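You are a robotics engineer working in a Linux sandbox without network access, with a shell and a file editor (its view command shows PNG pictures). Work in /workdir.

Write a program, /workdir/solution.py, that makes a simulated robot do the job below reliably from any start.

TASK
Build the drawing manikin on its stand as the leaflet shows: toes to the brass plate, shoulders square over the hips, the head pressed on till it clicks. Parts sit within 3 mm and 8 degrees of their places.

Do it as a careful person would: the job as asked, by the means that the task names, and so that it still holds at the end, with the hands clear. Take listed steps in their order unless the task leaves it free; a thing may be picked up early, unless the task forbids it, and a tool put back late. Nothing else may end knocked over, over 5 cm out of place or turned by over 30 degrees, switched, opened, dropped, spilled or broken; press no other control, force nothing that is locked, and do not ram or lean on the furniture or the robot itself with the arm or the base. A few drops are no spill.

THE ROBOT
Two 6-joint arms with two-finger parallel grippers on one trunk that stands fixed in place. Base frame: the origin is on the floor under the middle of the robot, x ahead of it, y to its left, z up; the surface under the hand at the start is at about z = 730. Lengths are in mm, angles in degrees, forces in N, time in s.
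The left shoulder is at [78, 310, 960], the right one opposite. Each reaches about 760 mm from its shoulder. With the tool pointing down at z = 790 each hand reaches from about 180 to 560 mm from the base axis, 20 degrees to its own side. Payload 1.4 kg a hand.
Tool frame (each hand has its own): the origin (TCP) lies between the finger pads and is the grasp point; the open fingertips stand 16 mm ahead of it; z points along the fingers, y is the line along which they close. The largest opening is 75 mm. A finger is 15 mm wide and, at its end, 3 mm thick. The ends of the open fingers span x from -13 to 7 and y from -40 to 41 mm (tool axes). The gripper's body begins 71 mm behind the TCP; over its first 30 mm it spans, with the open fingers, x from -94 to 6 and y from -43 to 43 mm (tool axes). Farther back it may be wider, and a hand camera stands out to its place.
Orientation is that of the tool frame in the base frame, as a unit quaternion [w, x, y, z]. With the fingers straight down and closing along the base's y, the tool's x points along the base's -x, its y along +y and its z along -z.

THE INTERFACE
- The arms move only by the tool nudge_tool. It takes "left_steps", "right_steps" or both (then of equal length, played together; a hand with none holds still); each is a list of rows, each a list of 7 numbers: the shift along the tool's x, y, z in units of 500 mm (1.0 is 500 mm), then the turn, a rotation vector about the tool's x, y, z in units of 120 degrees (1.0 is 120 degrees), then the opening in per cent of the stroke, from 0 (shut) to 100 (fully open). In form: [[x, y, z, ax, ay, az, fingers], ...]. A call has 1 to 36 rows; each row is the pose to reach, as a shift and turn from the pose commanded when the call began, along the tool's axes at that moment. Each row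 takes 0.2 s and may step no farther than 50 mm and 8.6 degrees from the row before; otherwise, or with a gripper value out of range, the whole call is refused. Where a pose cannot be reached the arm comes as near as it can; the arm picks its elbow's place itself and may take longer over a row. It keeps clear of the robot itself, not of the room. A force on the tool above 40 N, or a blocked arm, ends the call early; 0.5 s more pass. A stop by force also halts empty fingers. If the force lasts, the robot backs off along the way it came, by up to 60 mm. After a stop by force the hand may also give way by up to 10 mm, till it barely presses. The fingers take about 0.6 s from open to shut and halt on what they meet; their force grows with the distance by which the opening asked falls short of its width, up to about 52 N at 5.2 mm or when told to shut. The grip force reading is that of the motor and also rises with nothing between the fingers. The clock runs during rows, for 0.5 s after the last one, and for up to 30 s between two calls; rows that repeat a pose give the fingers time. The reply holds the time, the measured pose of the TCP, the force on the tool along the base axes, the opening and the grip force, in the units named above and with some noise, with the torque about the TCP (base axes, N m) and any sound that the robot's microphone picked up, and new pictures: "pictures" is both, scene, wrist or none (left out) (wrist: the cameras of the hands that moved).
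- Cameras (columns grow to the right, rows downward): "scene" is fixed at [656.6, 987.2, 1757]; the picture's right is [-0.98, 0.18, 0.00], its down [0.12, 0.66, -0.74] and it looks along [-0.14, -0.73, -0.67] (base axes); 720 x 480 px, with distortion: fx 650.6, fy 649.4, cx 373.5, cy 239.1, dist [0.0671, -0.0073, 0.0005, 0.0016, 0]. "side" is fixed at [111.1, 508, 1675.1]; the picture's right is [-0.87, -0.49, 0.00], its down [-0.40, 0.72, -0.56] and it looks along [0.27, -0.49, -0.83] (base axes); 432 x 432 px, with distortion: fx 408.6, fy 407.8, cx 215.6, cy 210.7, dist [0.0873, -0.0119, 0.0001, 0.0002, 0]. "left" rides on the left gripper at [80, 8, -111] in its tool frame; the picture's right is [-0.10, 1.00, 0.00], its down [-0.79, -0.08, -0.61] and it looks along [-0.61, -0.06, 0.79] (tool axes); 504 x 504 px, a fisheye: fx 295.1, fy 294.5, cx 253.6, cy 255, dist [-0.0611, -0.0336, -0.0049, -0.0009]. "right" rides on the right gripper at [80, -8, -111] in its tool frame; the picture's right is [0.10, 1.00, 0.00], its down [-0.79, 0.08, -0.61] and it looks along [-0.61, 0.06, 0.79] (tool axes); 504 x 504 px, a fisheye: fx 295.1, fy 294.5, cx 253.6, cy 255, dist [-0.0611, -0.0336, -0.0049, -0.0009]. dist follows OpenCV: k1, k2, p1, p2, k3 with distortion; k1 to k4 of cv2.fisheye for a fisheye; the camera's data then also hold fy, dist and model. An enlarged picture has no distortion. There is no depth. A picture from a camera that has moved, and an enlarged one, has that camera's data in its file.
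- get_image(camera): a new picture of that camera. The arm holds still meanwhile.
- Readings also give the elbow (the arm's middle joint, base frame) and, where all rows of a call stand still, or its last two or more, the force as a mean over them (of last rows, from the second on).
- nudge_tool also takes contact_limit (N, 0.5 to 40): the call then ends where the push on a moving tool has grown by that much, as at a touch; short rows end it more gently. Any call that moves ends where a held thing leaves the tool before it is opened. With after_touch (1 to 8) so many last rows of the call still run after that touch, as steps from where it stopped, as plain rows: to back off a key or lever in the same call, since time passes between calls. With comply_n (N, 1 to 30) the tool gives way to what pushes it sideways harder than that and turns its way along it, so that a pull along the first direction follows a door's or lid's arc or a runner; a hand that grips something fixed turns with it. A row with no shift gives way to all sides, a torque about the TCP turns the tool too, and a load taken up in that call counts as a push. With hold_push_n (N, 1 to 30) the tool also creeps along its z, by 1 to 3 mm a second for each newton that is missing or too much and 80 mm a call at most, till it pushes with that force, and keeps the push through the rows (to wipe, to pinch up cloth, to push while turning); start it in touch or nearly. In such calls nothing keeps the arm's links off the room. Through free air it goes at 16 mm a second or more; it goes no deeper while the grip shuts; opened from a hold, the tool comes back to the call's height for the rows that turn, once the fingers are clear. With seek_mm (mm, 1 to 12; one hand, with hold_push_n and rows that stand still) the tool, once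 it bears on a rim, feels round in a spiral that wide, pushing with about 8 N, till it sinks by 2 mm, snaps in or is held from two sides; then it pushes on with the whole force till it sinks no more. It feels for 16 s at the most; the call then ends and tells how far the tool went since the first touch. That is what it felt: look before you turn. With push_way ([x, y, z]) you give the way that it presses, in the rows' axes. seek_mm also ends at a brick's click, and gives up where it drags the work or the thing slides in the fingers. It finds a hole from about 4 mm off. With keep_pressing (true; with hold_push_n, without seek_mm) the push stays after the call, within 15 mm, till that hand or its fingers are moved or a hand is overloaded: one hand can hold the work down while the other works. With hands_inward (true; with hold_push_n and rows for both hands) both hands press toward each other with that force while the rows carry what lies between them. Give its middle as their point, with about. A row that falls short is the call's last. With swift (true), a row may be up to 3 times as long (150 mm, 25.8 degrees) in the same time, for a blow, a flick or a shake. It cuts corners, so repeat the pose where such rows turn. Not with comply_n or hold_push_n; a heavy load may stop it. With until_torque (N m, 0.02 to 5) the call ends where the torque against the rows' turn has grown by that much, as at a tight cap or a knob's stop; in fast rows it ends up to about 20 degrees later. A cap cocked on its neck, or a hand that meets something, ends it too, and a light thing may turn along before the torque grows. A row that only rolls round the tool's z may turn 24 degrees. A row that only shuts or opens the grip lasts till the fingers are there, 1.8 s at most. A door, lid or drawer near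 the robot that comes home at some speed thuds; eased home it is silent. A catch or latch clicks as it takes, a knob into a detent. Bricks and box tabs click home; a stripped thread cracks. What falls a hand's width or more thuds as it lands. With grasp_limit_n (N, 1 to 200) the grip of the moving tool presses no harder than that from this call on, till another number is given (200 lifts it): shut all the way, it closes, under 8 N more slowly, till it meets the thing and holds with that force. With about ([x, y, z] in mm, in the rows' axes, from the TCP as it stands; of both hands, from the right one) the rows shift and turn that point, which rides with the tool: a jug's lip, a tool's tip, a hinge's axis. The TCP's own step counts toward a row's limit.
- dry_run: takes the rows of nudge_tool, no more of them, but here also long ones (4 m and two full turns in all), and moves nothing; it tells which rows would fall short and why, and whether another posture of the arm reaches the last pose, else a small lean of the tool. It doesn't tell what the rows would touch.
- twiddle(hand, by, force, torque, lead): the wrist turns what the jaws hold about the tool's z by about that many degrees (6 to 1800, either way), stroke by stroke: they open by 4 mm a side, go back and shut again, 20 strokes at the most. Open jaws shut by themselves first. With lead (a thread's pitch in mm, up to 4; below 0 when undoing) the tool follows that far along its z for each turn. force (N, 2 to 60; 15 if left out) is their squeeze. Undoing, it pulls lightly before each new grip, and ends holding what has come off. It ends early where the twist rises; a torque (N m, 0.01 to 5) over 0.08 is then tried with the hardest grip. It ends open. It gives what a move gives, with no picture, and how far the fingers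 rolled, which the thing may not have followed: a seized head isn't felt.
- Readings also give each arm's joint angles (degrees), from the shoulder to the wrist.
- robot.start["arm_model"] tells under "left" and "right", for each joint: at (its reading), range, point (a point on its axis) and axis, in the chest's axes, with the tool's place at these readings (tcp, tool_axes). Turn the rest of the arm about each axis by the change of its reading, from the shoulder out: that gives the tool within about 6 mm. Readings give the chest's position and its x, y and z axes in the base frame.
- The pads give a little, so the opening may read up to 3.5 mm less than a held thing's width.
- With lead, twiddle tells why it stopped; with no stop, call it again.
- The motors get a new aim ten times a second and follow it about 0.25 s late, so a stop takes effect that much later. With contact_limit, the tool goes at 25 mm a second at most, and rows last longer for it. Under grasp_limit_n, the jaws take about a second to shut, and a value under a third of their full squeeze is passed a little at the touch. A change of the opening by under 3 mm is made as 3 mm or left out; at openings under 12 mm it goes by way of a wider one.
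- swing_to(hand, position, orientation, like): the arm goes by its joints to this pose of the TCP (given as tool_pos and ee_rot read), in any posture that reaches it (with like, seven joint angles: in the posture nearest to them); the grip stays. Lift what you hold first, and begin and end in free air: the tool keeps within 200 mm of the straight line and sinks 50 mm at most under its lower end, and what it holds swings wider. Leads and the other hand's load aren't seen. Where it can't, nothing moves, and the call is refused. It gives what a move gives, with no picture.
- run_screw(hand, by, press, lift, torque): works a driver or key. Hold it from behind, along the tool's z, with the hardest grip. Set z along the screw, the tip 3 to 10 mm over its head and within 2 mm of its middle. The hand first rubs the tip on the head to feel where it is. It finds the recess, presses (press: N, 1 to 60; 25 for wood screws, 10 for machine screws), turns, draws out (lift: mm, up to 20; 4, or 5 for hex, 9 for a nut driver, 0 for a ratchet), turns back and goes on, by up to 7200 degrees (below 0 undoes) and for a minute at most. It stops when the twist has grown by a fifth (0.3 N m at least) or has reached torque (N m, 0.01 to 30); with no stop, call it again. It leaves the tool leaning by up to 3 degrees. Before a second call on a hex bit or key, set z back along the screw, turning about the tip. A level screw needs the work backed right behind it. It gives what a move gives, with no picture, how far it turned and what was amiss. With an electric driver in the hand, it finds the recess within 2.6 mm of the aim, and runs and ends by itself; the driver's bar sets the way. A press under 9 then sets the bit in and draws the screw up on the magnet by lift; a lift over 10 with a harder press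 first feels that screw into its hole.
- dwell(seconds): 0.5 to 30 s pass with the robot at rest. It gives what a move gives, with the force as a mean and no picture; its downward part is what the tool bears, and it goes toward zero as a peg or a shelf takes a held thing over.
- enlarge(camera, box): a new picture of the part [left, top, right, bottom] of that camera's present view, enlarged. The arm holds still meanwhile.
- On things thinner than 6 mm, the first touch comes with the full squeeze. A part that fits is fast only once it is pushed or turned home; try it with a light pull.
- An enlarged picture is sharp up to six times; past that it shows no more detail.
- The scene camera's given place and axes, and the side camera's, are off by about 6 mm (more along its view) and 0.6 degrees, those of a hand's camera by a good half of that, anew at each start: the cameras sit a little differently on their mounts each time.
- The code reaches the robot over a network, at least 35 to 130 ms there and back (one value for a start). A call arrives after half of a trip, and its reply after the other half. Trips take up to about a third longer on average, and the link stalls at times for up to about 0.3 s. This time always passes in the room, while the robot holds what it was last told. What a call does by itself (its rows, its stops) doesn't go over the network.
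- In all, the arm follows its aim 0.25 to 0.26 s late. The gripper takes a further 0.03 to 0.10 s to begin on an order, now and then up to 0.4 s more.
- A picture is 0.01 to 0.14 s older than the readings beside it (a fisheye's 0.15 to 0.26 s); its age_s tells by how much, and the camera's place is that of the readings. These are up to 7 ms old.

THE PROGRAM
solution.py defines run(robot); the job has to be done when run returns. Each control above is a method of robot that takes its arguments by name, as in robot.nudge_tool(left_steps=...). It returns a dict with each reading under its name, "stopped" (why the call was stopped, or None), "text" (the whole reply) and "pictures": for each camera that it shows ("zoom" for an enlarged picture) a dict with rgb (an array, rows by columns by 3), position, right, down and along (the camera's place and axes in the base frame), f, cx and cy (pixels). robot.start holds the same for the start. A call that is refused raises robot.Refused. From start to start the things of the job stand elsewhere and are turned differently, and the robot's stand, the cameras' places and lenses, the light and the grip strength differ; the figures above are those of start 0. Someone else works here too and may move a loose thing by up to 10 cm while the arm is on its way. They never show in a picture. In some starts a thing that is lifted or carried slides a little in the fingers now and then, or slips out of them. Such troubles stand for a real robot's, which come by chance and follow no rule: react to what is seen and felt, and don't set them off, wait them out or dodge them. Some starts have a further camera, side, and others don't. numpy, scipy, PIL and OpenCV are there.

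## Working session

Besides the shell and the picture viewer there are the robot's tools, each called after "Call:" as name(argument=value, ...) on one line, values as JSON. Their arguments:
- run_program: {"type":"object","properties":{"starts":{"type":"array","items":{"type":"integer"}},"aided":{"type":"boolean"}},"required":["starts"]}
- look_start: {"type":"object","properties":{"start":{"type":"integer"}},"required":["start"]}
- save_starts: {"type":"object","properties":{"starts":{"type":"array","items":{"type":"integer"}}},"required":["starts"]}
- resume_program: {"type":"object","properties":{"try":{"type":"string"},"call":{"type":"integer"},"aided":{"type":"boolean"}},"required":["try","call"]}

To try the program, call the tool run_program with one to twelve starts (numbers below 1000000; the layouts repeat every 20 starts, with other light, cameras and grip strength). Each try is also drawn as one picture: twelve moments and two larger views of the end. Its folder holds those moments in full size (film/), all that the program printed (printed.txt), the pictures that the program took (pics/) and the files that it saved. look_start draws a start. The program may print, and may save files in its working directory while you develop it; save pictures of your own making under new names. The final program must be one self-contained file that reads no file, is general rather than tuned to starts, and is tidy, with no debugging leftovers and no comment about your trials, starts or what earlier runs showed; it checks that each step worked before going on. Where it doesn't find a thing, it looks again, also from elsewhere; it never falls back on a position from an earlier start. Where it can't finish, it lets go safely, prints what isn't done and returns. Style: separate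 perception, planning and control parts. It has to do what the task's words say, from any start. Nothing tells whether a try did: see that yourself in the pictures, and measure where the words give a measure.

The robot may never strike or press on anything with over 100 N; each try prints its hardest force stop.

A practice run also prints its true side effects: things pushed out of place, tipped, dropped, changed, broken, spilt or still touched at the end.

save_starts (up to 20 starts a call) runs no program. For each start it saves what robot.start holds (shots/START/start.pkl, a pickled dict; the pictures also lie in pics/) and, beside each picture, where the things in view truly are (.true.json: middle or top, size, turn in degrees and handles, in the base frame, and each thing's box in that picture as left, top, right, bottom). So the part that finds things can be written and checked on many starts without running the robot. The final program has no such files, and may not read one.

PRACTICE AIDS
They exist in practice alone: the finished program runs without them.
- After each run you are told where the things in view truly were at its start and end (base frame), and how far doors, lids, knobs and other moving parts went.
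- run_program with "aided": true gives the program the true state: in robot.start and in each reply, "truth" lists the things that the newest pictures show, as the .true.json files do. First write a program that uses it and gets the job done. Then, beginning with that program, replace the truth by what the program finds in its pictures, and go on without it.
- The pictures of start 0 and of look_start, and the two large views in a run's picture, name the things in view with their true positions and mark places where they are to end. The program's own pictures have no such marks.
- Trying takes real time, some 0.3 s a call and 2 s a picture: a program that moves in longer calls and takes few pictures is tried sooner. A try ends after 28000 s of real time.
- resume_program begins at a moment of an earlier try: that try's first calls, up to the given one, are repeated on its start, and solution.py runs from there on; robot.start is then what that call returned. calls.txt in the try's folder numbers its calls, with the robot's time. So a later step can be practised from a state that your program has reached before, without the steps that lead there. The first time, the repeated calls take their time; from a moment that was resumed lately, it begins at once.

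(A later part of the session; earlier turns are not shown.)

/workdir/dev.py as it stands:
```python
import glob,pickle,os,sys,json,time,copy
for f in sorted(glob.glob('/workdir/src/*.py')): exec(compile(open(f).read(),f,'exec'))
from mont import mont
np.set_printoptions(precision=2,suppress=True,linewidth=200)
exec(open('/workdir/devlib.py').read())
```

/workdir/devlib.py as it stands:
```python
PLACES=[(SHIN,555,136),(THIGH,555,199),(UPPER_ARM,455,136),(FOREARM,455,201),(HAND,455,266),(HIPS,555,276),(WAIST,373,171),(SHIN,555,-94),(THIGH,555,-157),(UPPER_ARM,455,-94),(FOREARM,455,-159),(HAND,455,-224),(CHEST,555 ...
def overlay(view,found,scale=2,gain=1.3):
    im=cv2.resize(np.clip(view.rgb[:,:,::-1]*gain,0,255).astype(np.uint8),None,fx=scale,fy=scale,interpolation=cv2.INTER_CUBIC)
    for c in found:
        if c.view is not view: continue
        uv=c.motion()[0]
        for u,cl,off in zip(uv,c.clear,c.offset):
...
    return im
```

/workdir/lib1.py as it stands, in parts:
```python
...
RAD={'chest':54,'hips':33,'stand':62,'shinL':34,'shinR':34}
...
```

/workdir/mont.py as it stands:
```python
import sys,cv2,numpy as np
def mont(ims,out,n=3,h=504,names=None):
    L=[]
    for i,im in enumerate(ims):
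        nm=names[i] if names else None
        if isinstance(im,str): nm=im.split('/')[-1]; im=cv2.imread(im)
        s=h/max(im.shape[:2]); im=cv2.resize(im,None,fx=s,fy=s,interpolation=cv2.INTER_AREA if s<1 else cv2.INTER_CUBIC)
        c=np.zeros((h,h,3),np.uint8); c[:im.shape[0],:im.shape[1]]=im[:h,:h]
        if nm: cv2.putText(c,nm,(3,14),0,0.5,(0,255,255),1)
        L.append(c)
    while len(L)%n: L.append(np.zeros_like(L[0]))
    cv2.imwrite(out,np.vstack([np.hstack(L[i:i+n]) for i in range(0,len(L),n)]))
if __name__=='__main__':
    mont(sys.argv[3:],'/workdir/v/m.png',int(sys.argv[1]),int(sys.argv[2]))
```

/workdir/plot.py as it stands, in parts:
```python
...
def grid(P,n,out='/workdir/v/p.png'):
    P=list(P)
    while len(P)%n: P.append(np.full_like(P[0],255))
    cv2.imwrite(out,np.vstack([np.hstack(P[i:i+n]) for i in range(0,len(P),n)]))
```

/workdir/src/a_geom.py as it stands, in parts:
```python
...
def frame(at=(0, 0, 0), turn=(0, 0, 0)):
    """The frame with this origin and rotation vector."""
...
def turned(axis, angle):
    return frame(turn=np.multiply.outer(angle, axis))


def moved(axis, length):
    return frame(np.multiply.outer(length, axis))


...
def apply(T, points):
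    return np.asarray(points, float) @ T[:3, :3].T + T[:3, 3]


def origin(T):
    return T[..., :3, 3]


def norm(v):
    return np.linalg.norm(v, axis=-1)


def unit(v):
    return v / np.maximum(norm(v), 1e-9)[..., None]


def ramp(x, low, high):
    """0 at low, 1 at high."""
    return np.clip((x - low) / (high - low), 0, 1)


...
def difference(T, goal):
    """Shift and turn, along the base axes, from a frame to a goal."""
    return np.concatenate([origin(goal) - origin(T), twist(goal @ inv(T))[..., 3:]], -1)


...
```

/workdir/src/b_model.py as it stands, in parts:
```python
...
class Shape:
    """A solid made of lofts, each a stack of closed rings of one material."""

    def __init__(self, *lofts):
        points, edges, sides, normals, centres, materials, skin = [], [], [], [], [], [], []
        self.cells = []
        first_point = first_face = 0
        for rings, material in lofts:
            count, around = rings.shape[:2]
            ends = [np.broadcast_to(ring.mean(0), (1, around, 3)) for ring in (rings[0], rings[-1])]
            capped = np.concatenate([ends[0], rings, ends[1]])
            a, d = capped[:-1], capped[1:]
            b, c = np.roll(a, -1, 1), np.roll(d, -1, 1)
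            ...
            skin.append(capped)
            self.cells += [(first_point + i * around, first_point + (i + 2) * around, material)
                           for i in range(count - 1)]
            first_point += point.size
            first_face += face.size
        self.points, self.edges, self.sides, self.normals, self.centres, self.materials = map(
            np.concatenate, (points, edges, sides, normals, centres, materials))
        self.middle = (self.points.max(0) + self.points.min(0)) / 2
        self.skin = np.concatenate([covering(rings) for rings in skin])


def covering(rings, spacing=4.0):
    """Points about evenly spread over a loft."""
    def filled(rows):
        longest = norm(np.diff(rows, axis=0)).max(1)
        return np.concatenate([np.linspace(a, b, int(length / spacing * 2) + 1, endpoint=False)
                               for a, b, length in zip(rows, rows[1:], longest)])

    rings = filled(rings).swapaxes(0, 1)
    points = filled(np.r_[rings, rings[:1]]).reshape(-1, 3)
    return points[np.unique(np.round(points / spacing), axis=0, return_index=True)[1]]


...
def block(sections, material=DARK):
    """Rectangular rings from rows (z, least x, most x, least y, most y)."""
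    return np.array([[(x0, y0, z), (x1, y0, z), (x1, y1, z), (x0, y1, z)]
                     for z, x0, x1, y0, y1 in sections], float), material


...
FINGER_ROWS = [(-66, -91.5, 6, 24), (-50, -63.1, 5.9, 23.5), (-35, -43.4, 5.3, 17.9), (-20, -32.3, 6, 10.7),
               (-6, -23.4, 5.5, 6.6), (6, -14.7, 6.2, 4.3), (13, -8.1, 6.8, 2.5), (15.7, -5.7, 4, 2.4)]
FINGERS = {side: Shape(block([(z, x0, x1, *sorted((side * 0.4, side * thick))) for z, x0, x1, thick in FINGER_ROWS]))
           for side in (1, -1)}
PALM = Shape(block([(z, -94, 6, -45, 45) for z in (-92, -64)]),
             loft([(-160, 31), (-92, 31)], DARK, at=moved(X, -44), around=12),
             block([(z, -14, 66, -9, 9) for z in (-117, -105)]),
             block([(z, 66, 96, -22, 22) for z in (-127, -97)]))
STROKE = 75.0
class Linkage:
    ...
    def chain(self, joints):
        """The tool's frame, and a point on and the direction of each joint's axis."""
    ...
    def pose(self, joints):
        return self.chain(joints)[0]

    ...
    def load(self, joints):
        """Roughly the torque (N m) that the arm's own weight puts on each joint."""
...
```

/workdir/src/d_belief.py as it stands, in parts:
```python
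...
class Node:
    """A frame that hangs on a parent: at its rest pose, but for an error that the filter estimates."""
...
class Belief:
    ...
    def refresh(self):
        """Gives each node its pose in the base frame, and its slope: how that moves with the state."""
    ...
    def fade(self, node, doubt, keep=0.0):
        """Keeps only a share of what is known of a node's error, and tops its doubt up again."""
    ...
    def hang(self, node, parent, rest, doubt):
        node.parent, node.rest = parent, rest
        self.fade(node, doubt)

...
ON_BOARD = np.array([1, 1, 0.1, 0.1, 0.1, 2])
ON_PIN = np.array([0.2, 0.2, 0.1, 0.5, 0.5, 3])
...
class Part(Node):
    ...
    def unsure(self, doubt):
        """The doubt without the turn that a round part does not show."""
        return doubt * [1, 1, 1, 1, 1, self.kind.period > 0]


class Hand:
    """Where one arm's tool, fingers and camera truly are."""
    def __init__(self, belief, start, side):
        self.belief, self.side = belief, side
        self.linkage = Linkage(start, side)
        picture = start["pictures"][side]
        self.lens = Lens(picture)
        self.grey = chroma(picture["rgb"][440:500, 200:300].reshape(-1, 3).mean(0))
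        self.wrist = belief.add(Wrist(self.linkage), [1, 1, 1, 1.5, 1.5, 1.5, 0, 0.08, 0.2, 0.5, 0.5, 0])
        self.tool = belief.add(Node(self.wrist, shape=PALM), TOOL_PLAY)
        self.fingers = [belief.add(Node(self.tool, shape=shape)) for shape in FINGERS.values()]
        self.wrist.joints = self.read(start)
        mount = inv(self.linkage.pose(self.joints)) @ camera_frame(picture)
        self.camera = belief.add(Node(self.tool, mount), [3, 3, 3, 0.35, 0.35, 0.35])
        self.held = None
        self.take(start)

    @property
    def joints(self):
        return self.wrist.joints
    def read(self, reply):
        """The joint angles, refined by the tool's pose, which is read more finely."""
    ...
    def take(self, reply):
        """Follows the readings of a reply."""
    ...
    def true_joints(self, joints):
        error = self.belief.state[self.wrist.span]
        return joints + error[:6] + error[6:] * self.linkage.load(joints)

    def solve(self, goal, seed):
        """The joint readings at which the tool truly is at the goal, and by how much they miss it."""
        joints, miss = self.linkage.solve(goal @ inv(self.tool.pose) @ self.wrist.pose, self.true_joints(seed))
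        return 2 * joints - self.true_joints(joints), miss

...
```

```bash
            col=(0,0,255) if cl<.3 else (0,255,255) if abs(off)>1.5 else (0,255,0)
            cv2.circle(im,tuple(np.round(((u+.5)*scale-.5)*8).astype(int)),9,col,-1,cv2.LINE_AA,3)
    return im
E
cat > t1.py <<'E'
exec(open('dev.py').read())
st=pickle.load(open('shots/1/start.pkl','rb'))
B=Belief(); H={s:Hand(B,st,s) for s in('left','right')}
print({k.name:len(k.shape.skin) for k,_,_ in PLACES},len(PALM.skin),len(FINGERS[1].skin))
board=B.add(Node(None,moved(Z,742)),[0,0,3,0,0,0])
parts=[]
for k,x,y in PLACES:
    p=Part(k,board,frame((x,y,0))); parts.append(B.add(p,p.unsure(ON_BOARD*[3,3,1,1,1,2])))
for h in H.values():
    t=time.time(); print(B.fit([h.view(st['pictures'][h.side])],h.fingers).values(),time.time()-t, origin(inv(h.tool.pose)@h.camera.pose)-origin(h.camera.rest))
ims=[]
for f in sorted(glob.glob('runs/007_start1/[RL]*_full.pkl')):
    p=pickle.load(open(f,'rb')); e=p['extra']; h=H[e['side']]
    h.wrist.joints=e['q']; B.fade(h.tool,TOOL_PLAY,0); T0=h.tool.pose.copy()
    vs=[h.view(p)]+[h.view(pickle.load(open(g,'rb'))) for g in sorted(glob.glob(f.replace('full','*'))) if g!=f]
    t=time.time(); m=B.fit(vs[:1],parts); m=B.fit(vs[1:],parts) if len(vs)>1 else m
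    print(f[-11:-9],round(time.time()-t,1),difference(T0,h.tool.pose),B.state[h.tool.span],{k.kind.name:round(float(v),2) for k,v in m.items() if v})
    ims.append(overlay(vs[-1],B.found))
print(board.pose[2,3],[ (p.kind.name,B.state[p.span][[0,1,5]].round(1).tolist()) for p in parts])
for h in H.values(): print(B.state[h.wrist.span],B.state[h.camera.span])
mont(ims[:12],'v/m.png',4,480)
E
python3 t1.py
```

```text
{'at': [17.18, 14.69, 0.0, 92.11, 72.58, 89.04, 16.57], 'range': [[-148.0, 173.0], [-88.0, 118.0], [0.0, 0.0], [2.0, 175.0], [-88.0, 88.0], [2.0, 178.0], [-118.0, 118.0]], 'point': [[60.0, -300.0, -40.9], [79.1, -294.1, 0.0], [79.1, -294.1, 0.0], [143.1, -274.3, 255.4], [383.7, -199.9, 242.0], [422.2, -188.0, 168.4], [384.7, -199.0, 132.7]], 'axis': [[0.0, 0.0, 1.0], [-0.2954, 0.9554, 0.0], [0.0, 0.0, 0.0], [-0.2954, 0.9554, 0.0], [-0.2954, 0.9554, 0.0], [-0.9553, -0.2954, -0.0108], [0.0054, 0.0192, -0.9998]], 'slides': [False, False, False, False, False, False, False], 'tcp': [341.4, -197.0, 1.5], 'tool_axes': [[-0.9999, -0.0108, -0.0056], [-0.0109, 0.9998, 0.0191], [0.0054, 0.0192, -0.9998]]}
['stopped', 'text', 'time_s', 'left_tool_pos', 'left_ee_rot', 'left_wrist_force', 'left_ft_torque', 'left_gripper_width', 'left_finger_force', 'left_joint angles', 'left_elbow', 'right_tool_pos', 'right_ee_rot', 'right_wrist_force', 'right_ft_torque', 'right_gripper_width', 'right_finger_force', 'right_joint angles', 'right_elbow', 'chest position', 'chest axes', 'head pan, tilt', 'pictures', 'arm_model']
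{'shin': 570, 'thigh': 558, 'upper arm': 286, 'forearm': 200, 'hand': 200, 'hips': 670, 'waist': 226, 'chest': 1288, 'head': 314, 'stand': 1834} 3936 810
dict_values([np.float64(0.7441892444639278), np.float64(1.0)]) 0.12556147575378418 [-0.83  2.29 -5.19]
dict_values([np.float64(0.8666666666666667), np.float64(0.7674760876703322)]) 0.12842273712158203 [ 1.54 -1.9   2.66]
L0 0.3 [ 0.18  0.6  -3.68  0.21  0.88  0.34] [-0.03 -0.   -0.04 -0.03  0.05  0.  ] {'thigh': 0.97, 'hand': 0.4, 'hips': 0.83}
L1 0.2 [ 0.94  0.78 -3.58 -0.05  0.3  -0.59] [-0.19  0.3   0.09  0.09  0.13  0.22] {'thigh': 0.64, 'hips': 1.0}
L2 0.3 [-0.94  2.05  0.42  0.28 -0.34  0.42] [ 0.31  0.63  0.27 -0.22 -0.15  0.16] {'upper arm': 0.51, 'waist': 0.94}
L3 0.3 [ 0.99  1.09 -1.58  0.78  0.04 -0.35] [ 0.51  0.31  0.78  0.04 -0.01  0.56] {'shin': 0.84, 'thigh': 0.94, 'upper arm': 0.99, 'hips': 0.79}
L4 0.4 [-0.49 -1.07  0.03  0.21  0.04  0.16] [-0.5  -0.55  0.42 -0.15  0.13 -0.03] {'shin': 1.0, 'thigh': 0.4, 'upper arm': 0.91, 'chest': 0.45, 'head': 0.95, 'stand': 0.87}
R0 0.2 [-0.18 -0.76 -4.66  2.88  0.97  0.33] [ 0.01 -0.16  0.08 -0.12  0.    0.07] {'thigh': 0.98, 'chest': 0.96}
R1 0.4 [ 0.94  0.3   2.26 -0.25  0.01 -0.15] [-0.17 -0.5   0.03  0.06  0.06  0.23] {'shin': 0.1, 'upper arm': 0.96, 'waist': 0.3, 'forearm': 0.96, 'hand': 0.96, 'chest': 0.77, 'head': 0.85, 'stand': 0.46}
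R2 0.4 [-1.03 -1.8  -0.95 -0.42  0.04  0.1 ] [ 0.37 -0.73 -0.03 -0.04 -0.03 -0.22] {'shin': 0.96, 'thigh': 0.97, 'hips': 0.77, 'upper arm': 0.6, 'forearm': 0.94, 'chest': 0.99, 'stand': 0.87}
R3 0.4 [ 0.21 -0.05 -0.22 -0.23 -0.2   0.05] [-0.09  0.07  0.44  0.02 -0.17 -0.23] {'shin': 0.94, 'thigh': 0.99, 'hips': 0.5, 'upper arm': 0.75, 'forearm': 0.77, 'hand': 0.92, 'chest': 0.92, 'head': 0.65, 'stand': 0.88}
R4 0.3 [ 0.48  0.07  1.13 -0.3  -0.16 -0.08] [-0.51 -0.05 -0.16  0.14  0.23 -0.01] {'shin': 0.48, 'waist': 1.0, 'upper arm': 0.94, 'forearm': 0.69, 'hand': 0.84, 'stand': 0.9}
R5 0.4 [-0.9  -2.18 -0.92 -0.19 -0.32  0.14] [ 0.93 -1.35 -0.01  0.   -0.26 -0.24] {'shin': 0.88, 'forearm': 0.97, 'head': 0.78, 'stand': 0.99}
R6 0.2 [-1.43  0.63 -1.27  0.16  0.37 -0.15] [ 0.42  0.6   0.21 -0.06  0.11  0.22] {'shin': 0.98, 'thigh': 0.74, 'chest': 0.99}
R7 0.3 [-1.42  0.39 -1.87 -0.31 -0.11  0.38] [ 1.42  0.53 -0.09 -0.15 -0.04 -0.36] {'shin': 0.92, 'thigh': 1.0, 'hips': 0.95, 'stand': 0.84}
R8 0.3 [-1.25 -0.15 -1.37 -0.32  0.   -0.03] [ 1.19  0.14  0.26  0.23  0.01 -0.07] {'shin': 0.97, 'thigh': 0.7, 'upper arm': 0.89, 'forearm': 0.88, 'hand': 0.88, 'stand': 0.86}
R9 0.3 [-1.02  0.62 -0.62 -0.32 -0.07 -0.18] [0.17 0.78 0.65 0.21 0.26 0.  ] {'shin': 0.9, 'thigh': 0.94, 'upper arm': 0.6, 'hand': 0.81, 'hips': 0.92, 'waist': 0.45, 'stand': 0.91}
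742.0371987251306 [('shin', [-1.5, 0.6, -0.3]), ('thigh', [-1.3, 0.9, 0.0]), ('upper arm', [-1.6, 0.9, 0.0]), ('forearm', [-1.5, 1.0, 0.0]), ('hand', [-1.5, 1.3, -0.8]), ('hips', [-1.3, 1.0, 0.3]), ('waist', [-1.8, 1.4, 0.0]), ('shin', [-2.0, 0.4, -0.1]), ('thigh', [-2.2, 0.4, 0.0]), ('upper arm', [-2.3, 0.4, 0.0]), ('forearm', [-2.5, 0.5, 0.0]), ('hand', [-2.7, 0.7, 0.1]), ('chest', [-2.8, 0.3, -0.3]), ('head', [-2.3, 0.8, 0.0]), ('stand', [-1.9, 0.6, -0.1])]
[-0.2  -0.01  0.06  0.79  0.2  -0.5   0.    0.01 -0.01  0.04 -0.15  0.  ] [ 2.64  3.58 -3.62 -0.37 -0.4   0.47]
[-0.9   0.02 -0.28  0.29 -1.86  2.07  0.    0.    0.14  0.51 -0.23  0.  ] [-1.21 -3.15  1.12 -0.05  0.68 -0.3 ]
```

```bash
cd /workdir; python3 - <<'E'
s=open('src/b_model.py').read()
s=s.replace('''    def __init__(self, *lofts):
        points, edges''','''    def __init__(self, *lofts, spacing=3.5):
        points, edges''')
s=s.replace("covering(rings) for rings in skin","covering(rings, spacing) for rings in skin").replace("def covering(rings, spacing=4.0):","def covering(rings, spacing):")
s=s.replace('''FINGERS = {side: Shape(block([(z, x0, x1, *sorted((side * 0.4, side * thick))) for z, x0, x1, thick in FINGER_ROWS]))
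           for side in (1, -1)}''','''FINGERS = {side: Shape(block([(z, x0, x1, *sorted((side * 0.4, side * thick))) for z, x0, x1, thick in FINGER_ROWS]),
                       spacing=5) for side in (1, -1)}''')
s=s.replace("block([(z, 66, 96, -22, 22) for z in (-127, -97)]))","block([(z, 66, 96, -22, 22) for z in (-127, -97)]), spacing=10)")
open('src/b_model.py','w').write(s)
E
cat > src/f_plan.py <<'E'
# ======================================================================================
# Planning: clearances, routes, grasps and viewpoints.
# ======================================================================================

FAR = 45.0
LINK_RADIUS = 42.0


class Trouble(Exception):
    """A step that cannot be done."""


def attitude(yaw, pitch):
    """The tool pointing down, swung forward by pitch and then about the vertical by yaw."""
    return turned(Z, yaw) @ turned(Y, 180 - np.asarray(pitch))


def gripper_skin(width):
    return np.concatenate([PALM.skin] + [shape.skin + side * width / 2 * Y for side, shape in FINGERS.items()])


def link_points(hand, joints):
    """Points along the forearm and the wrist."""
    points = hand.linkage.chain(hand.true_joints(joints))[1]
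    shares = np.linspace(0, 1, 6)[:, None]
    return np.concatenate([points[..., 2:3, :] * (1 - shares) + points[..., 3:4, :] * shares, points[..., 4:, :]], -2)


def strain(hand, joints):
    """Grows as joints near their ends, the elbow straightens or the wrist's axes line up."""
    margin = np.minimum(joints - hand.linkage.low, hand.linkage.high - joints)
    return (ramp(margin, 14, 0) ** 2).sum(-1) * 8 + 6 * ramp(joints[..., 2], 40, 10) ** 2 \
        + 6 * ramp(np.abs(joints[..., 4] - 90), 55, 85) ** 2


class Room:
    """What one hand has to keep clear of."""

    def __init__(self, world, hand, without=(), other_at=None):
        self.hand, self.floor = hand, origin(world.board.pose)[2]
        things = [part for part in world.parts if part not in without and part is not hand.held]
        points = [apply(part.pose, part.shape.skin) for part in things]
        self.things = cKDTree(np.concatenate(points))
        self.back = world.back
        other = world.other(hand)
        joints, width, carried = other_at or (other.joints, other.width, other.carried())
        self.links = cKDTree(link_points(other, joints))
        self.gripper = cKDTree(apply(other.tool_at(joints), np.r_[gripper_skin(width), carried]))

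    def distance(self, points, radius=0.0):
        """How far the nearest of these points is from anything, up to FAR."""
        height = points[:, 2] - self.floor
        bound = FAR + radius
        return min(height.min(), bound, (self.back + 0.6 * height - points[:, 0]).min(),
                   self.things.query(points, distance_upper_bound=bound)[0].min(),
                   self.gripper.query(points, distance_upper_bound=bound + 10)[0].min() - 10,
                   self.links.query(points[::3], distance_upper_bound=bound + LINK_RADIUS)[0].min() - LINK_RADIUS
                   ) - radius

    def clearance(self, joints, skin):
        """For each posture of the arm, how far it and these points on its tool are from anything."""
        return np.array([min(self.distance(apply(tool, skin)), self.distance(links, LINK_RADIUS))
                         for tool, links in zip(self.hand.tool_at(joints), link_points(self.hand, joints))])


def joint_line(hand, start, stop, spacing):
    """Postures between two, such that the hand goes about that far from one to the next."""
    a, b = hand.linkage.pose(np.array([start, stop]))
    gap = difference(a, b)
    length = max(norm(gap[:3]), 3 * norm(gap[3:]), 3 * np.abs(stop - start).max())
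    return np.linspace(start, stop, int(length / spacing) + 2)


def plan_route(world, hand, goal, width=None):
    """Postures that lead from the present one to the goal, well clear of everything."""
    room = Room(world, hand)
    skin = np.r_[gripper_skin(hand.width if width is None else width), hand.carried()]
    ends = np.array([hand.joints, goal])
    out = hand.outward
    offsets = np.array([(0, 0, 0), (0, 0, 40), (0, 0, 90), (0, 0, 150), (-50, 0, 30), (-110, 0, 60), (-150, 0, 130),
                        (-30, 70 * out, 40), (-90, 110 * out, 90)], float)
    needs = np.minimum(room.clearance(ends, skin) - 1.5, 24)
    stubs = []
    for end, need in zip(ends, needs):
        vias, miss = hand.solve(frame(offsets) @ hand.tool_at(end), end)
        stubs.append([])
        for via, length in zip(vias[miss < 25], norm(offsets[miss < 25])):
            clear = room.clearance(joint_line(hand, end, via, 18), skin)
            if clear.min() >= need:
                stubs[-1].append((via, length, clear[-1]))
    pairs = sorted(itertools.product(*stubs), key=lambda pair: pair[0][1] + pair[1][1])
    best, route = 8.0, None
    for (first, _, first_clear), (second, _, second_clear) in pairs:
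        if min(first_clear, second_clear) > best:
            clear = room.clearance(joint_line(hand, first, second, 22), skin).min()
            if clear > best:
                best, route = clear, [first, second, goal]
            if best >= 22:
                break
    if route is None:
        raise Trouble(f"the {hand.side} hand finds no clear way")
    return route


class Stance:
    """A way for a hand to stand around a part: where its tool is, and along which line it comes and goes."""

    def __init__(self, grasp, joints, way, opening, cost):
        self.grasp, self.joints, self.way, self.opening, self.cost = grasp, joints, way, opening, cost


def stances(world, hand, part, pose, grasps, width):
    """For each grasp (the tool in the part's frame), the stance around the part at this pose, or None."""
    room = Room(world, hand, without=[part])
    tools = pose @ grasps
    joints, miss = hand.solve(tools, hand.home)
    own = cKDTree(part.shape.skin)
    top = part.shape.points[:, 2].max()
    found = [None] * len(grasps)
    for i in np.flatnonzero((miss < 0.5) & (strain(hand, joints) < 5)):
        options = []
        for opening in np.unique(np.minimum([width + 12, width + 22], STROKE)):
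            skin = gripper_skin(opening)
            around = min(room.clearance(joints[i:i + 1], skin)[0],
                         own.query(apply(grasps[i], skin), distance_upper_bound=FAR)[0].min() + 5)
            options.append((around, opening, skin))
        around, opening, skin = max(options, key=lambda option: option[0])
        if around < 6.5:
            continue
        options = []
        for way in (-(width + 30) * grasps[i, :3, 2], (top - grasps[i, 2, 3] + 25) * Z,
                    unit(Z - grasps[i, :3, 2]) * (width + 45)):
            backed = frame(np.outer([0.3, 0.65, 1], way)) @ grasps[i]
            path, off = hand.solve(pose @ backed, joints[i])
            if off.max() < 0.5:
                clear = np.minimum(room.clearance(path, skin), [
                    own.query(apply(T, skin), distance_upper_bound=FAR)[0].min() + 6 for T in backed])
                options.append((min(clear.min(), around, 16) + 0.1 * clear[-1], way))
        if options:
            clear, way = max(options, key=lambda option: option[0])
            cost = strain(hand, joints[i]) + 12 * ramp(clear, 20, 7) ** 2 + ((joints[i, 4] - 90) / 50) ** 2
            found[i] = Stance(grasps[i], joints[i], way, opening, cost)
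    return found


def plan_transfer(world, part, goal, hands):
    """The hand, and its stances where the part is and where it is to go, that suit best."""
    kind, best = part.kind, (np.inf,)
    for hand, (height, width, sides), pitch, depth in itertools.product(hands, kind.grips, range(30, 81, 10), (2, 8)):
        penalty = ((pitch - 52) / 20) ** 2 + depth / 8
        if penalty >= best[0]:
            continue
        yaws = np.arange(-180, 180, 15) if sides is None else np.array(sides)
        grasps = moved(Z, height) @ attitude(yaws, pitch) @ frame((2, 0, -depth))
        there = stances(world, hand, part, goal, grasps, width)
        if not any(there):
            continue
        here = stances(world, hand, part, part.pose, grasps, width)
        for (i, pick), (j, place) in itertools.product(enumerate(here), enumerate(there)):
            if pick and place and (i == j or not kind.period) and pick.cost + place.cost + penalty < best[0]:
                best = (pick.cost + place.cost + penalty, hand, pick, place)
    if len(best) == 1:
        raise Trouble(f"no hand can take the {kind.name} to its place")
    return best[1:]


def plan_watch(world, hand, spot, across=None, other_at=None, ignore=()):
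    """A posture from which the hand's camera sees a spot closely, square to the direction across if one is given."""
    yaw, pitch, distance, lift = (grid.ravel() for grid in np.meshgrid(
        np.arange(-90, 91, 15), (35, 50, 62, 75), (190, 235, 290), (10, 25)))
    turn = attitude(yaw, pitch)
    sight = (turned(Z, yaw) @ turned(Y, lift))[:, :3, 0]
    eye = spot - distance[:, None] * sight
    tools = frame(eye) @ turn @ frame(-origin(hand.camera.rest))
    joints, miss = hand.solve(tools, hand.home)
    seen = (inv(tools @ hand.camera.rest) @ np.r_[spot, 1])[:, :3]
    below = np.arctan2(-seen[:, 1], seen[:, 2]) / RAD
    cost = strain(hand, joints) + distance / 100 + ((below - 12) / 15) ** 2 + lift / 30
    if across is not None:
        cost += 12 * (sight @ unit(across)) ** 2
    room = Room(world, hand, other_at=other_at)
    blinds = Room(world, hand, without=ignore, other_at=other_at)
    skin = gripper_skin(STROKE)
    best = (np.inf, None)
    for i in np.argsort(cost):
        if miss[i] < 1 and cost[i] < best[0]:
            clear = room.clearance(joints[i:i + 1], skin)[0]
            line = np.linspace(eye[i], spot - 22 * sight[i], 30)
            hidden = min(blinds.things.query(line)[0].min(), blinds.gripper.query(line[:-5])[0].min())
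            total = cost[i] + 6 * ramp(clear, 40, 22) + 5 * ramp(hidden, 16, 3)
            if clear > 22 and total < best[0]:
                best = (total, joints[i])
    if best[1] is None:
        raise Trouble(f"the {hand.side} hand finds no place to look from")
    return best[1]


E
python3 - <<'E'
s=open('/workdir/src/d_belief.py').read()
s=s.replace('''        self.held = None
        self.take(start)
''','''        self.held = None
        self.outward = 1 if side == "left" else -1
        self.home = self.linkage.solve(frame((340, 290 * self.outward, 1030)) @ turned(Y, 140), self.joints)[0]
        self.take(start)
''')
s=s.replace('''    def solve(self, goal, seed):''','''    def tool_at(self, joints):
        return self.linkage.pose(self.true_joints(joints)) @ inv(self.wrist.pose) @ self.tool.pose

    def carried(self):
        """Points on what the hand holds, in the tool's frame."""
        if self.held is None:
            return np.zeros((0, 3))
        return apply(inv(self.tool.pose) @ self.held.pose, self.held.shape.skin)

    def solve(self, goal, seed):''')
open('/workdir/src/d_belief.py','w').write(s)
E
cat > src/e_world.py <<'E'
class World:
    """All that the program knows of the robot and of the parts."""

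    def __init__(self, start):
        self.belief = Belief()
        self.hands = [Hand(self.belief, start, side) for side in ("left", "right")]
        self.board = self.belief.add(Node(None, moved(Z, 738)), [0, 0, 8, 0, 0, 0])
        self.parts = []
        self.back = np.inf

    def other(self, hand):
        return self.hands[hand is self.hands[0]]

    def add(self, kind, rest, doubt):
        part = Part(kind, self.board, rest)
        self.parts.append(self.belief.add(part, part.unsure(doubt * ON_BOARD)))
        return part


E
cat >> devlib.py <<'E'
def known(W):
    W.board.rest=moved(Z,742); W.belief.fade(W.board,[0,0,2,0,0,0])
    for k,x,y in PLACES: W.add(k,frame((x,y,0)),2)
    W.back=625
    return W.parts
def angles(T):
    z=T[:3,2]; return round(np.degrees(np.arctan2(z[1],z[0]))),round(np.degrees(np.arccos(-z[2])))
E
cat > t2.py <<'E'
exec(open('dev.py').read())
st=pickle.load(open('shots/1/start.pkl','rb'))
W=World(st); P=known(W); B=W.belief
for h in W.hands: h.wrist.joints=h.home
B.refresh(); print(W.hands[0].home)
shL,thL,uL,fL,hL,hips,waist,shR,thR,uR,fR,hR,chest,head,stand=P
seq=[(shL,stand,0),(shR,stand,1),(thL,shL,0),(thR,shR,0),(hips,thL,None),(waist,hips,0),(chest,waist,0),(head,chest,2),(uL,chest,0),(uR,chest,1),(fL,uL,0),(fR,uR,0),(hL,fL,0),(hR,fR,0)]
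for part,par,i in seq:
    rest=par.kind.seats[i or 0]@(moved(Y,-17.7) if i is None else np.eye(4)); goal=par.pose@rest
    t=time.time()
    try:
        h,pick,place=plan_transfer(W,part,goal,W.hands)
        print(part.kind.name,h.side,'pick',angles(pick.grasp),origin(pick.grasp).round(0),pick.opening,pick.way.round(0),round(pick.cost,1),pick.joints.round(0),'\n     place',angles(place.grasp),place.opening,place.way.round(0),round(place.cost,1),place.joints.round(0),round(time.time()-t,1))
        t=time.time(); o=W.other(h); spot=origin(goal@moved(Z,14)); cam=origin(goal@place.grasp@h.camera.rest)
        q=plan_watch(W,o,spot,spot-cam,(place.joints,30,np.zeros((0,3))),[part,par]); T=o.tool_at(q)
        print('     watch',angles(T),round(norm(origin(T@o.camera.rest)-spot)),q.round(0),round(time.time()-t,1))
    except Trouble as e: print(part.kind.name,e)
    B.hang(part,par,rest,part.unsure(ON_PIN))
E
python3 t2.py
```

```text
[  2.74 -24.45 118.59  45.89  91.78   2.11]
shin right pick (45, 50) [-2. -2. 58.] 44.0 [-20. -20.  61.] 0.0 [41. 66. 56.  8. 87. -3.] 
     place (45, 50) 44.0 [-20. -20.  61.] 0.0 [35. 44. 93. -7. 82. -7.] 4.0
     watch (-60, 35) 290 [ 15.  21. 112.  21.  66. -39.] 0.2
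shin right pick (75, 40) [-1. -3. 58.] 44.0 [ -6. -22.  63.] 0.5 [ 16.  53.  73.  31.  56. -52.] 
     place (75, 40) 44.0 [ -6. -22.  63.] 0.5 [ 28.  50.  73.  27.  62. -40.] 7.3
     watch (-15, 50) 290 [ 48.  21. 134. -20. 115.  23.] 0.1
thigh left pick (-15, 50) [-3.  1. 49.] 49.0 [-29.   8.  65.] 0.0 [ 11.  38. 115. -23.  87.  -3.] 
     place (-30, 50) 49.0 [-26.  15.  65.] 0.0 [ 29.  28. 101.   1.  90.  -0.] 2.0
     watch (60, 50) 290 [ 21.  13. 119.   5.  61. -27.] 0.1
thigh right pick (15, 50) [-3. -1. 49.] 49.0 [-29.  -8.  65.] 0.1 [ 16.  39. 112. -21.  91.   1.] 
     place (90, 50) 49.0 [ -0. -30.  65.] 0.8 [ 24.  49.  61.  45.  45. -56.] 5.8
     watch (0, 50) 290 [ 55.  18. 111.  18. 129.  43.] 0.1
hips left pick (0, 30) [-6.  0. 22.] 75.0 [-46.  -0.  81.] 3.1 [ 3. 45. 96.  9. 92.  3.] 
     place (0, 30) 75.0 [-46.  -0.  81.] 1.4 [ 34.  48.  46.  61. 106.  31.] 2.4
     watch (75, 50) 290 [ 12.  20.  88.  43.  47. -51.] 0.2
waist no hand can take the waist to its place
chest no hand can take the chest to its place
head right pick (30, 50) [-2. -1. 26.] 54.0 [-28. -16.  70.] 0.3 [ 28.  25. 153. -48.  89.  -1.] 
     place (30, 50) 54.0 [-28. -16.  70.] 0.0 [36. 34. 49. 47. 95.  4.] 1.4
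     watch (-60, 50) 290 [ 12.   7.  77.  58.  55. -36.] 0.1
upper arm left pick (-15, 50) [-3.  1. 28.] 41.0 [-26.   7.  58.] 0.1 [ 25.  32. 136. -37.  98.   6.] 
     place (0, 50) 41.0 [-27.   0.  58.] 0.0 [23. 12. 89. 22. 90. 37.] 2.6
     watch (60, 50) 290 [ 26.  11.  77.  47.  65. -23.] 0.1
upper arm right pick (15, 50) [-3. -1. 28.] 41.0 [-26.  -7.  58.] 0.2 [ 31.  34. 130. -33. 102.  11.] 
     place (0, 50) 41.0 [-27.   0.  58.] 0.0 [28. 16. 84. 24. 95. 40.] 3.8
     watch (-60, 62) 290 [ 17.   1.  89.  36.  53. -24.] 0.1
forearm left pick (-15, 50) [-7.  2. 28.] 38.0 [-25.   7.  55.] 0.1 [ 14.  29. 142. -41.  89.  -1.] 
     place (0, 50) 38.0 [-26.   0.  55.] 0.0 [19. 10. 80. 33. 87. 35.] 4.1
     watch (75, 62) 290 [ 20.  28.  41.  64.  43. -34.] 0.1
forearm right pick (15, 50) [-7. -2. 28.] 38.0 [-25.  -7.  55.] 0.1 [ 21.  30. 139. -39.  95.   4.] 
     place (0, 50) 38.0 [-26.   0.  55.] 0.0 [25. 14. 76. 34. 92. 38.] 4.6
     watch (-75, 62) 235 [ 20.  31.  38.  64.  44. -34.] 0.1
hand left pick (0, 50) [-3.  0. 28.] 43.0 [-28.   0.  60.] 0.0 [  7.  28. 144. -42.  95.   4.] 
     place (0, 50) 43.0 [-28.   0.  60.] 0.0 [16. 13. 69. 42. 85. 33.] 0.3
     watch (75, 75) 235 [ 25.  32.  33.  48.  42. -17.] 0.1
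hand right pick (0, 50) [-3.  0. 28.] 43.0 [-28.   0.  60.] 0.0 [ 15.  29. 142. -40. 101.   9.] 
     place (0, 50) 43.0 [-28.   0.  60.] 0.0 [22. 16. 65. 43. 89. 37.] 0.8
     watch (-75, 75) 235 [ 19.  27.  41.  48.  37. -21.] 0.1
```

```bash
cd /workdir; cat > t3.py <<'E'
exec(open('dev.py').read())
st=pickle.load(open('shots/1/start.pkl','rb'))
W=World(st); P=known(W); B=W.belief
for h in W.hands: h.wrist.joints=h.home
B.refresh(); h=W.hands[1]; chest=P[12]
own=cKDTree(chest.shape.skin); room=Room(W,h,[chest])
for hh,yaw,w in((42,90,56),(34,90,56),(20,0,72),(14,0,70),(68,30,30),(48,0,0)):
  for pitch in range(20,91,10):
    g=moved(Z,hh)@attitude(yaw,pitch)@frame((2,0,-5)); r=[]
    for pose in(chest.pose,frame((520,21,982.7)),frame((520,21,1020))):
        q,m=h.solve(pose@g,h.home); r+=[q.round(0),round(m,1)]
        if pose is chest.pose: r+=[room.clearance(q[None],gripper_skin(w)).round(0)]
    print(hh,yaw,pitch,own.query(apply(g,gripper_skin(w)))[0].min().round(1),*r)
E
python3 t3.py | head -40
```

```text
42 90 20 8.3 [  2.  60.  57.  62.  70. -88.] 0.0 [32.] [ 33.  52.  26.  79.  73. -54.] 63.3 [ 33.  50.  23.  79.  73. -53.] 81.0
42 90 30 8.3 [ -2.  61.  56.  63.  60. -92.] 0.0 [32.] [ 31.  51.  28.  78.  65. -55.] 45.8 [ 30.  49.  24.  79.  64. -54.] 60.7
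42 90 40 8.3 [ -5.  64.  54.  67.  50. -96.] 0.0 [32.] [ 28.  49.  31.  74.  55. -54.] 31.3 [ 28.  49.  26.  78.  55. -54.] 44.5
42 90 50 8.3 [  -8.   69.   48.   72.   41. -102.] 0.0 [31.] [ 25.  65.   2.  85.  46. -53.] 13.3 [ 25.  48.  29.  73.  46. -52.] 28.3
42 90 60 8.4 [ -10.   77.   37.   84.   32. -110.] 0.0 [10.] [ 23.  48.  39.  59.  37. -50.] 0.0 [ 23.  60.   7.  78.  37. -49.] 5.3
42 90 70 8.4 [ -12.   84.   27.   88.   23. -118.] 75.7 [-12.] [ 21.  40.  61.  35.  29. -42.] 0.0 [ 21.  41.  50.  45.  29. -42.] 0.0
42 90 80 8.5 [ -14.   98.    7.   88.   15. -118.] 45.1 [-45.] [ 19.  36.  78.   4.  22. -27.] 0.0 [ 19.  35.  71.  12.  22. -27.] 0.0
42 90 90 8.5 [ -14.   98.   11.   88.    6. -118.] 53.2 [-64.] [ 18.  37.  91. -38.  18.   0.] 0.0 [ 18.  34.  87. -31.  18.   0.] 0.0
34 90 20 8.3 [  2.  61.  58.  61.  70. -88.] 0.0 [24.] [ 33.  52.  27.  79.  73. -54.] 59.8 [ 33.  50.  24.  79.  73. -53.] 77.0
34 90 30 8.3 [ -2.  62.  57.  62.  60. -92.] 0.0 [24.] [ 31.  51.  29.  78.  65. -55.] 43.7 [ 31.  50.  25.  79.  64. -54.] 57.2
34 90 40 8.4 [ -5.  65.  54.  65.  50. -96.] 0.0 [24.] [ 28.  49.  33.  72.  55. -53.] 26.1 [ 28.  49.  27.  78.  55. -54.] 42.2
34 90 50 7.2 [  -8.   69.   49.   71.   41. -102.] 0.0 [23.] [ 25.  65.   2.  85.  46. -53.] 10.0 [ 25.  48.  31.  71.  46. -52.] 23.9
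34 90 60 8.1 [ -10.   78.   37.   83.   32. -110.] 0.0 [2.] [ 23.  47.  43.  56.  37. -50.] 0.0 [ 23.  58.  14.  74.  37. -50.] 1.4
34 90 70 8.3 [ -12.   85.   27.   88.   23. -118.] 71.2 [-20.] [ 21.  40.  63.  33.  29. -42.] 0.0 [ 21.  41.  53.  42.  29. -42.] 0.0
34 90 80 8.3 [ -14.   98.    8.   88.   15. -118.] 41.5 [-53.] [ 19.  36.  80.   3.  22. -27.] 0.0 [ 19.  35.  73.  11.  22. -27.] 0.0
34 90 90 8.3 [ -14.   99.   13.   88.    6. -118.] 52.1 [-75.] [ 18.  38.  91. -39.  18.   0.] 0.0 [ 18.  35.  88. -32.  18.   0.] 0.0
20 0 20 0.4 [ 4. 52. 79. 29. 91.  4.] 0.0 [10.] [ 36.  51.  31.  77. 102.  34.] 52.6 [ 36.  50.  27.  78. 102.  34.] 61.8
20 0 30 0.5 [ 5. 45. 95. 10. 92.  4.] 0.0 [10.] [ 38.  65.   2.  87. 108.  34.] 28.1 [ 38.  47.  31.  74. 108.  33.] 41.5
20 0 40 0.6 [  5.  42. 108.  -9.  93.   4.] 0.0 [10.] [ 40.  52.  28.  67. 114.  33.] 0.0 [ 40.  61.   2.  83. 114.  32.] 14.8
20 0 50 0.3 [  5.  41. 118. -29.  94.   3.] 0.0 [9.] [ 42.  37.  60.  42. 121.  30.] 0.0 [ 42.  40.  46.  52. 121.  30.] 0.0
20 0 60 0.9 [  6.  44. 126. -49.  95.   3.] 0.0 [-12.] [ 44.  30.  77.  21. 127.  26.] 0.0 [ 44.  30.  69.  30. 127.  26.] 0.0
20 0 70 0.5 [  6.  50. 130. -70.  96.   2.] 0.0 [-36.] [ 46.  27.  91.  -0. 132.  19.] 0.0 [ 46.  25.  85.   8. 132.  19.] 0.0
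20 0 80 1.8 [  6.  59. 131. -88.  96.   1.] 10.1 [-61.] [ 47.  26. 102. -24. 136.  11.] 0.0 [ 47.  24.  97. -16. 136.  11.] 0.0
20 0 90 4.9 [  6.  67. 133. -88.  96.   0.] 128.0 [-113.] [ 48.  30. 109. -49. 138.   0.] 0.0 [ 48.  26. 106. -41. 138.   0.] 0.0
14 0 20 0.9 [ 4. 53. 79. 28. 91.  4.] 0.0 [4.] [ 36.  51.  32.  75. 102.  34.] 48.7 [ 36.  50.  27.  78. 102.  34.] 59.7
14 0 30 0.5 [ 5. 46. 95.  9. 92.  4.] 0.0 [4.] [ 38.  65.   2.  87. 108.  34.] 25.4 [ 38.  47.  32.  73. 108.  33.] 37.7
14 0 40 0.5 [  5.  42. 108. -10.  93.   4.] 0.0 [4.] [ 40.  50.  33.  64. 114.  33.] 0.0 [ 40.  62.   2.  83. 114.  33.] 12.0
14 0 50 0.7 [  5.  42. 118. -30.  94.   3.] 0.0 [3.] [ 42.  37.  61.  40. 121.  30.] 0.0 [ 42.  39.  49.  50. 121.  30.] 0.0
14 0 60 0.9 [  6.  45. 126. -50.  95.   3.] 0.0 [-18.] [ 44.  30.  79.  20. 127.  26.] 0.0 [ 44.  30.  70.  28. 127.  26.] 0.0
14 0 70 1.2 [  6.  51. 130. -71.  96.   2.] 0.0 [-42.] [ 46.  27.  92.  -1. 132.  19.] 0.0 [ 46.  25.  86.   6. 132.  19.] 0.0
14 0 80 5.1 [  6.  60. 131. -88.  96.   1.] 14.7 [-69.] [ 47.  27. 102. -25. 136.  11.] 0.0 [ 47.  24.  98. -17. 136.  11.] 0.0
14 0 90 5.5 [  6.  68. 132. -88.  96.   0.] 132.6 [-119.] [ 48.  31. 109. -50. 138.   0.] 0.0 [ 48.  26. 106. -42. 138.   0.] 0.0
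68 30 20 1.0 [  3.  48.  74.  40.  81. -25.] 0.0 [45.] [35. 50. 25. 78. 92.  5.] 63.1 [35. 48. 23. 79. 92.  5.] 77.4
68 30 30 0.9 [  1.  41.  89.  23.  76. -25.] 0.0 [45.] [35. 47. 28. 73. 93.  5.] 36.8 [35. 46. 25. 77. 93.  5.] 57.5
68 30 40 1.0 [ -0.  37. 102.   6.  71. -24.] 0.0 [45.] [36. 53. 15. 72. 94.  4.] 0.1 [36. 44. 28. 68. 94.  4.] 20.3
68 30 50 1.1 [ -2.  34. 113. -12.  66. -22.] 0.0 [45.] [36. 31. 61. 39. 95.  4.] 0.0 [36. 34. 46. 50. 95.  4.] 0.0
68 30 60 0.9 [ -4.  35. 121. -32.  61. -19.] 0.0 [36.] [36. 22. 81. 18. 95.  3.] 0.0 [36. 23. 71. 26. 95.  3.] 0.0
68 30 70 0.5 [ -6.  40. 127. -53.  57. -14.] 0.0 [12.] [37. 17. 96. -2. 96.  2.] 0.0 [37. 16. 88.  6. 96.  2.] 0.0
68 30 80 0.4 [ -7.  47. 130. -75.  53.  -7.] 0.0 [-10.] [ 37.  15. 107. -22.  97.   1.] 0.0 [ 37.  13. 101. -14.  97.   1.] 0.0
68 30 90 1.1 [ -8.  57. 129. -88.  52.  -0.] 45.5 [-48.] [ 37.  17. 116. -42.  97.   0.] 0.0 [ 37.  13. 111. -34.  97.   0.] 0.0
```

```bash
cd /workdir; python3 - <<'E'
s=open('t3.py').read()
s=s.replace("((42,90,56),(34,90,56),(20,0,72),(14,0,70),(68,30,30),(48,0,0))","((46,90,56),(46,84,56))").replace("range(20,91,10)","range(54,69,2)").replace("frame((2,0,-5))","frame((2,0,-5))\n    g=frame((0,-7,0))@g").replace("1020","1012")
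exec(s)
E
```

```text
46 90 54 8.3 [ -10.   72.   42.   79.   37. -106.] 0.0 [29.] [ 24.  60.  11.  79.  42. -53.] 2.9 [ 24.  48.  31.  70.  42. -52.] 15.7
46 90 56 8.3 [ -10.   74.   40.   81.   35. -108.] 0.0 [24.] [ 23.  56.  21.  73.  40. -53.] 0.0 [ 23.  52.  22.  75.  40. -52.] 13.8
46 90 58 8.3 [ -11.   76.   37.   84.   34. -110.] 0.0 [19.] [ 23.  51.  32.  66.  38. -52.] 0.0 [ 23.  61.   6.  81.  38. -51.] 8.6
46 90 60 8.3 [ -11.   78.   33.   87.   32. -112.] 0.0 [14.] [ 22.  48.  39.  61.  37. -51.] 0.0 [ 22.  57.  14.  75.  37. -50.] 2.0
46 90 62 8.3 [ -12.   81.   28.   88.   30. -114.] 17.0 [8.] [ 22.  45.  44.  56.  35. -50.] 0.0 [ 22.  52.  26.  68.  35. -50.] 0.0
46 90 64 8.3 [ -12.   85.   21.   88.   28. -116.] 45.9 [3.] [ 21.  44.  49.  51.  33. -48.] 0.0 [ 21.  47.  35.  61.  33. -48.] 0.0
46 90 66 8.3 [ -12.   88.   16.   88.   27. -118.] 65.8 [-0.] [ 21.  42.  53.  46.  31. -47.] 0.0 [ 21.  45.  42.  55.  31. -47.] 0.0
46 90 68 8.4 [ -13.   84.   25.   88.   25. -118.] 77.9 [-3.] [ 20.  41.  57.  42.  30. -45.] 0.0 [ 20.  42.  47.  50.  30. -45.] 0.0
46 84 54 7.3 [-10.  64.  58.  63.  36. -97.] 0.0 [29.] [ 24.  46.  39.  60.  46. -45.] 0.0 [ 24.  56.  13.  76.  46. -45.] 2.3
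46 84 56 7.3 [-10.  65.  57.  65.  34. -98.] 0.0 [24.] [ 24.  44.  45.  56.  44. -44.] 0.0 [ 24.  50.  25.  68.  44. -44.] 0.0
46 84 58 7.3 [-11.  66.  56.  66.  32. -99.] 0.0 [19.] [ 23.  42.  49.  51.  42. -43.] 0.0 [ 23.  46.  35.  61.  42. -43.] 0.0
46 84 60 7.3 [ -11.   67.   54.   68.   30. -101.] 0.0 [14.] [ 23.  40.  54.  47.  41. -42.] 0.0 [ 23.  43.  42.  56.  41. -42.] 0.0
46 84 62 7.4 [ -12.   69.   53.   69.   29. -102.] 0.0 [9.] [ 22.  38.  58.  42.  39. -41.] 0.0 [ 22.  40.  48.  50.  39. -41.] 0.0
46 84 64 7.4 [ -12.   70.   51.   72.   27. -104.] 0.0 [5.] [ 22.  37.  62.  38.  37. -40.] 0.0 [ 22.  38.  52.  46.  37. -40.] 0.0
46 84 66 7.5 [ -13.   72.   49.   74.   25. -106.] 0.0 [-0.] [ 22.  36.  65.  33.  36. -38.] 0.0 [ 22.  37.  57.  41.  36. -38.] 0.0
46 84 68 7.6 [ -13.   74.   46.   77.   23. -109.] 0.0 [-5.] [ 21.  34.  68.  29.  34. -36.] 0.0 [ 21.  35.  61.  36.  34. -36.] 0.0
```

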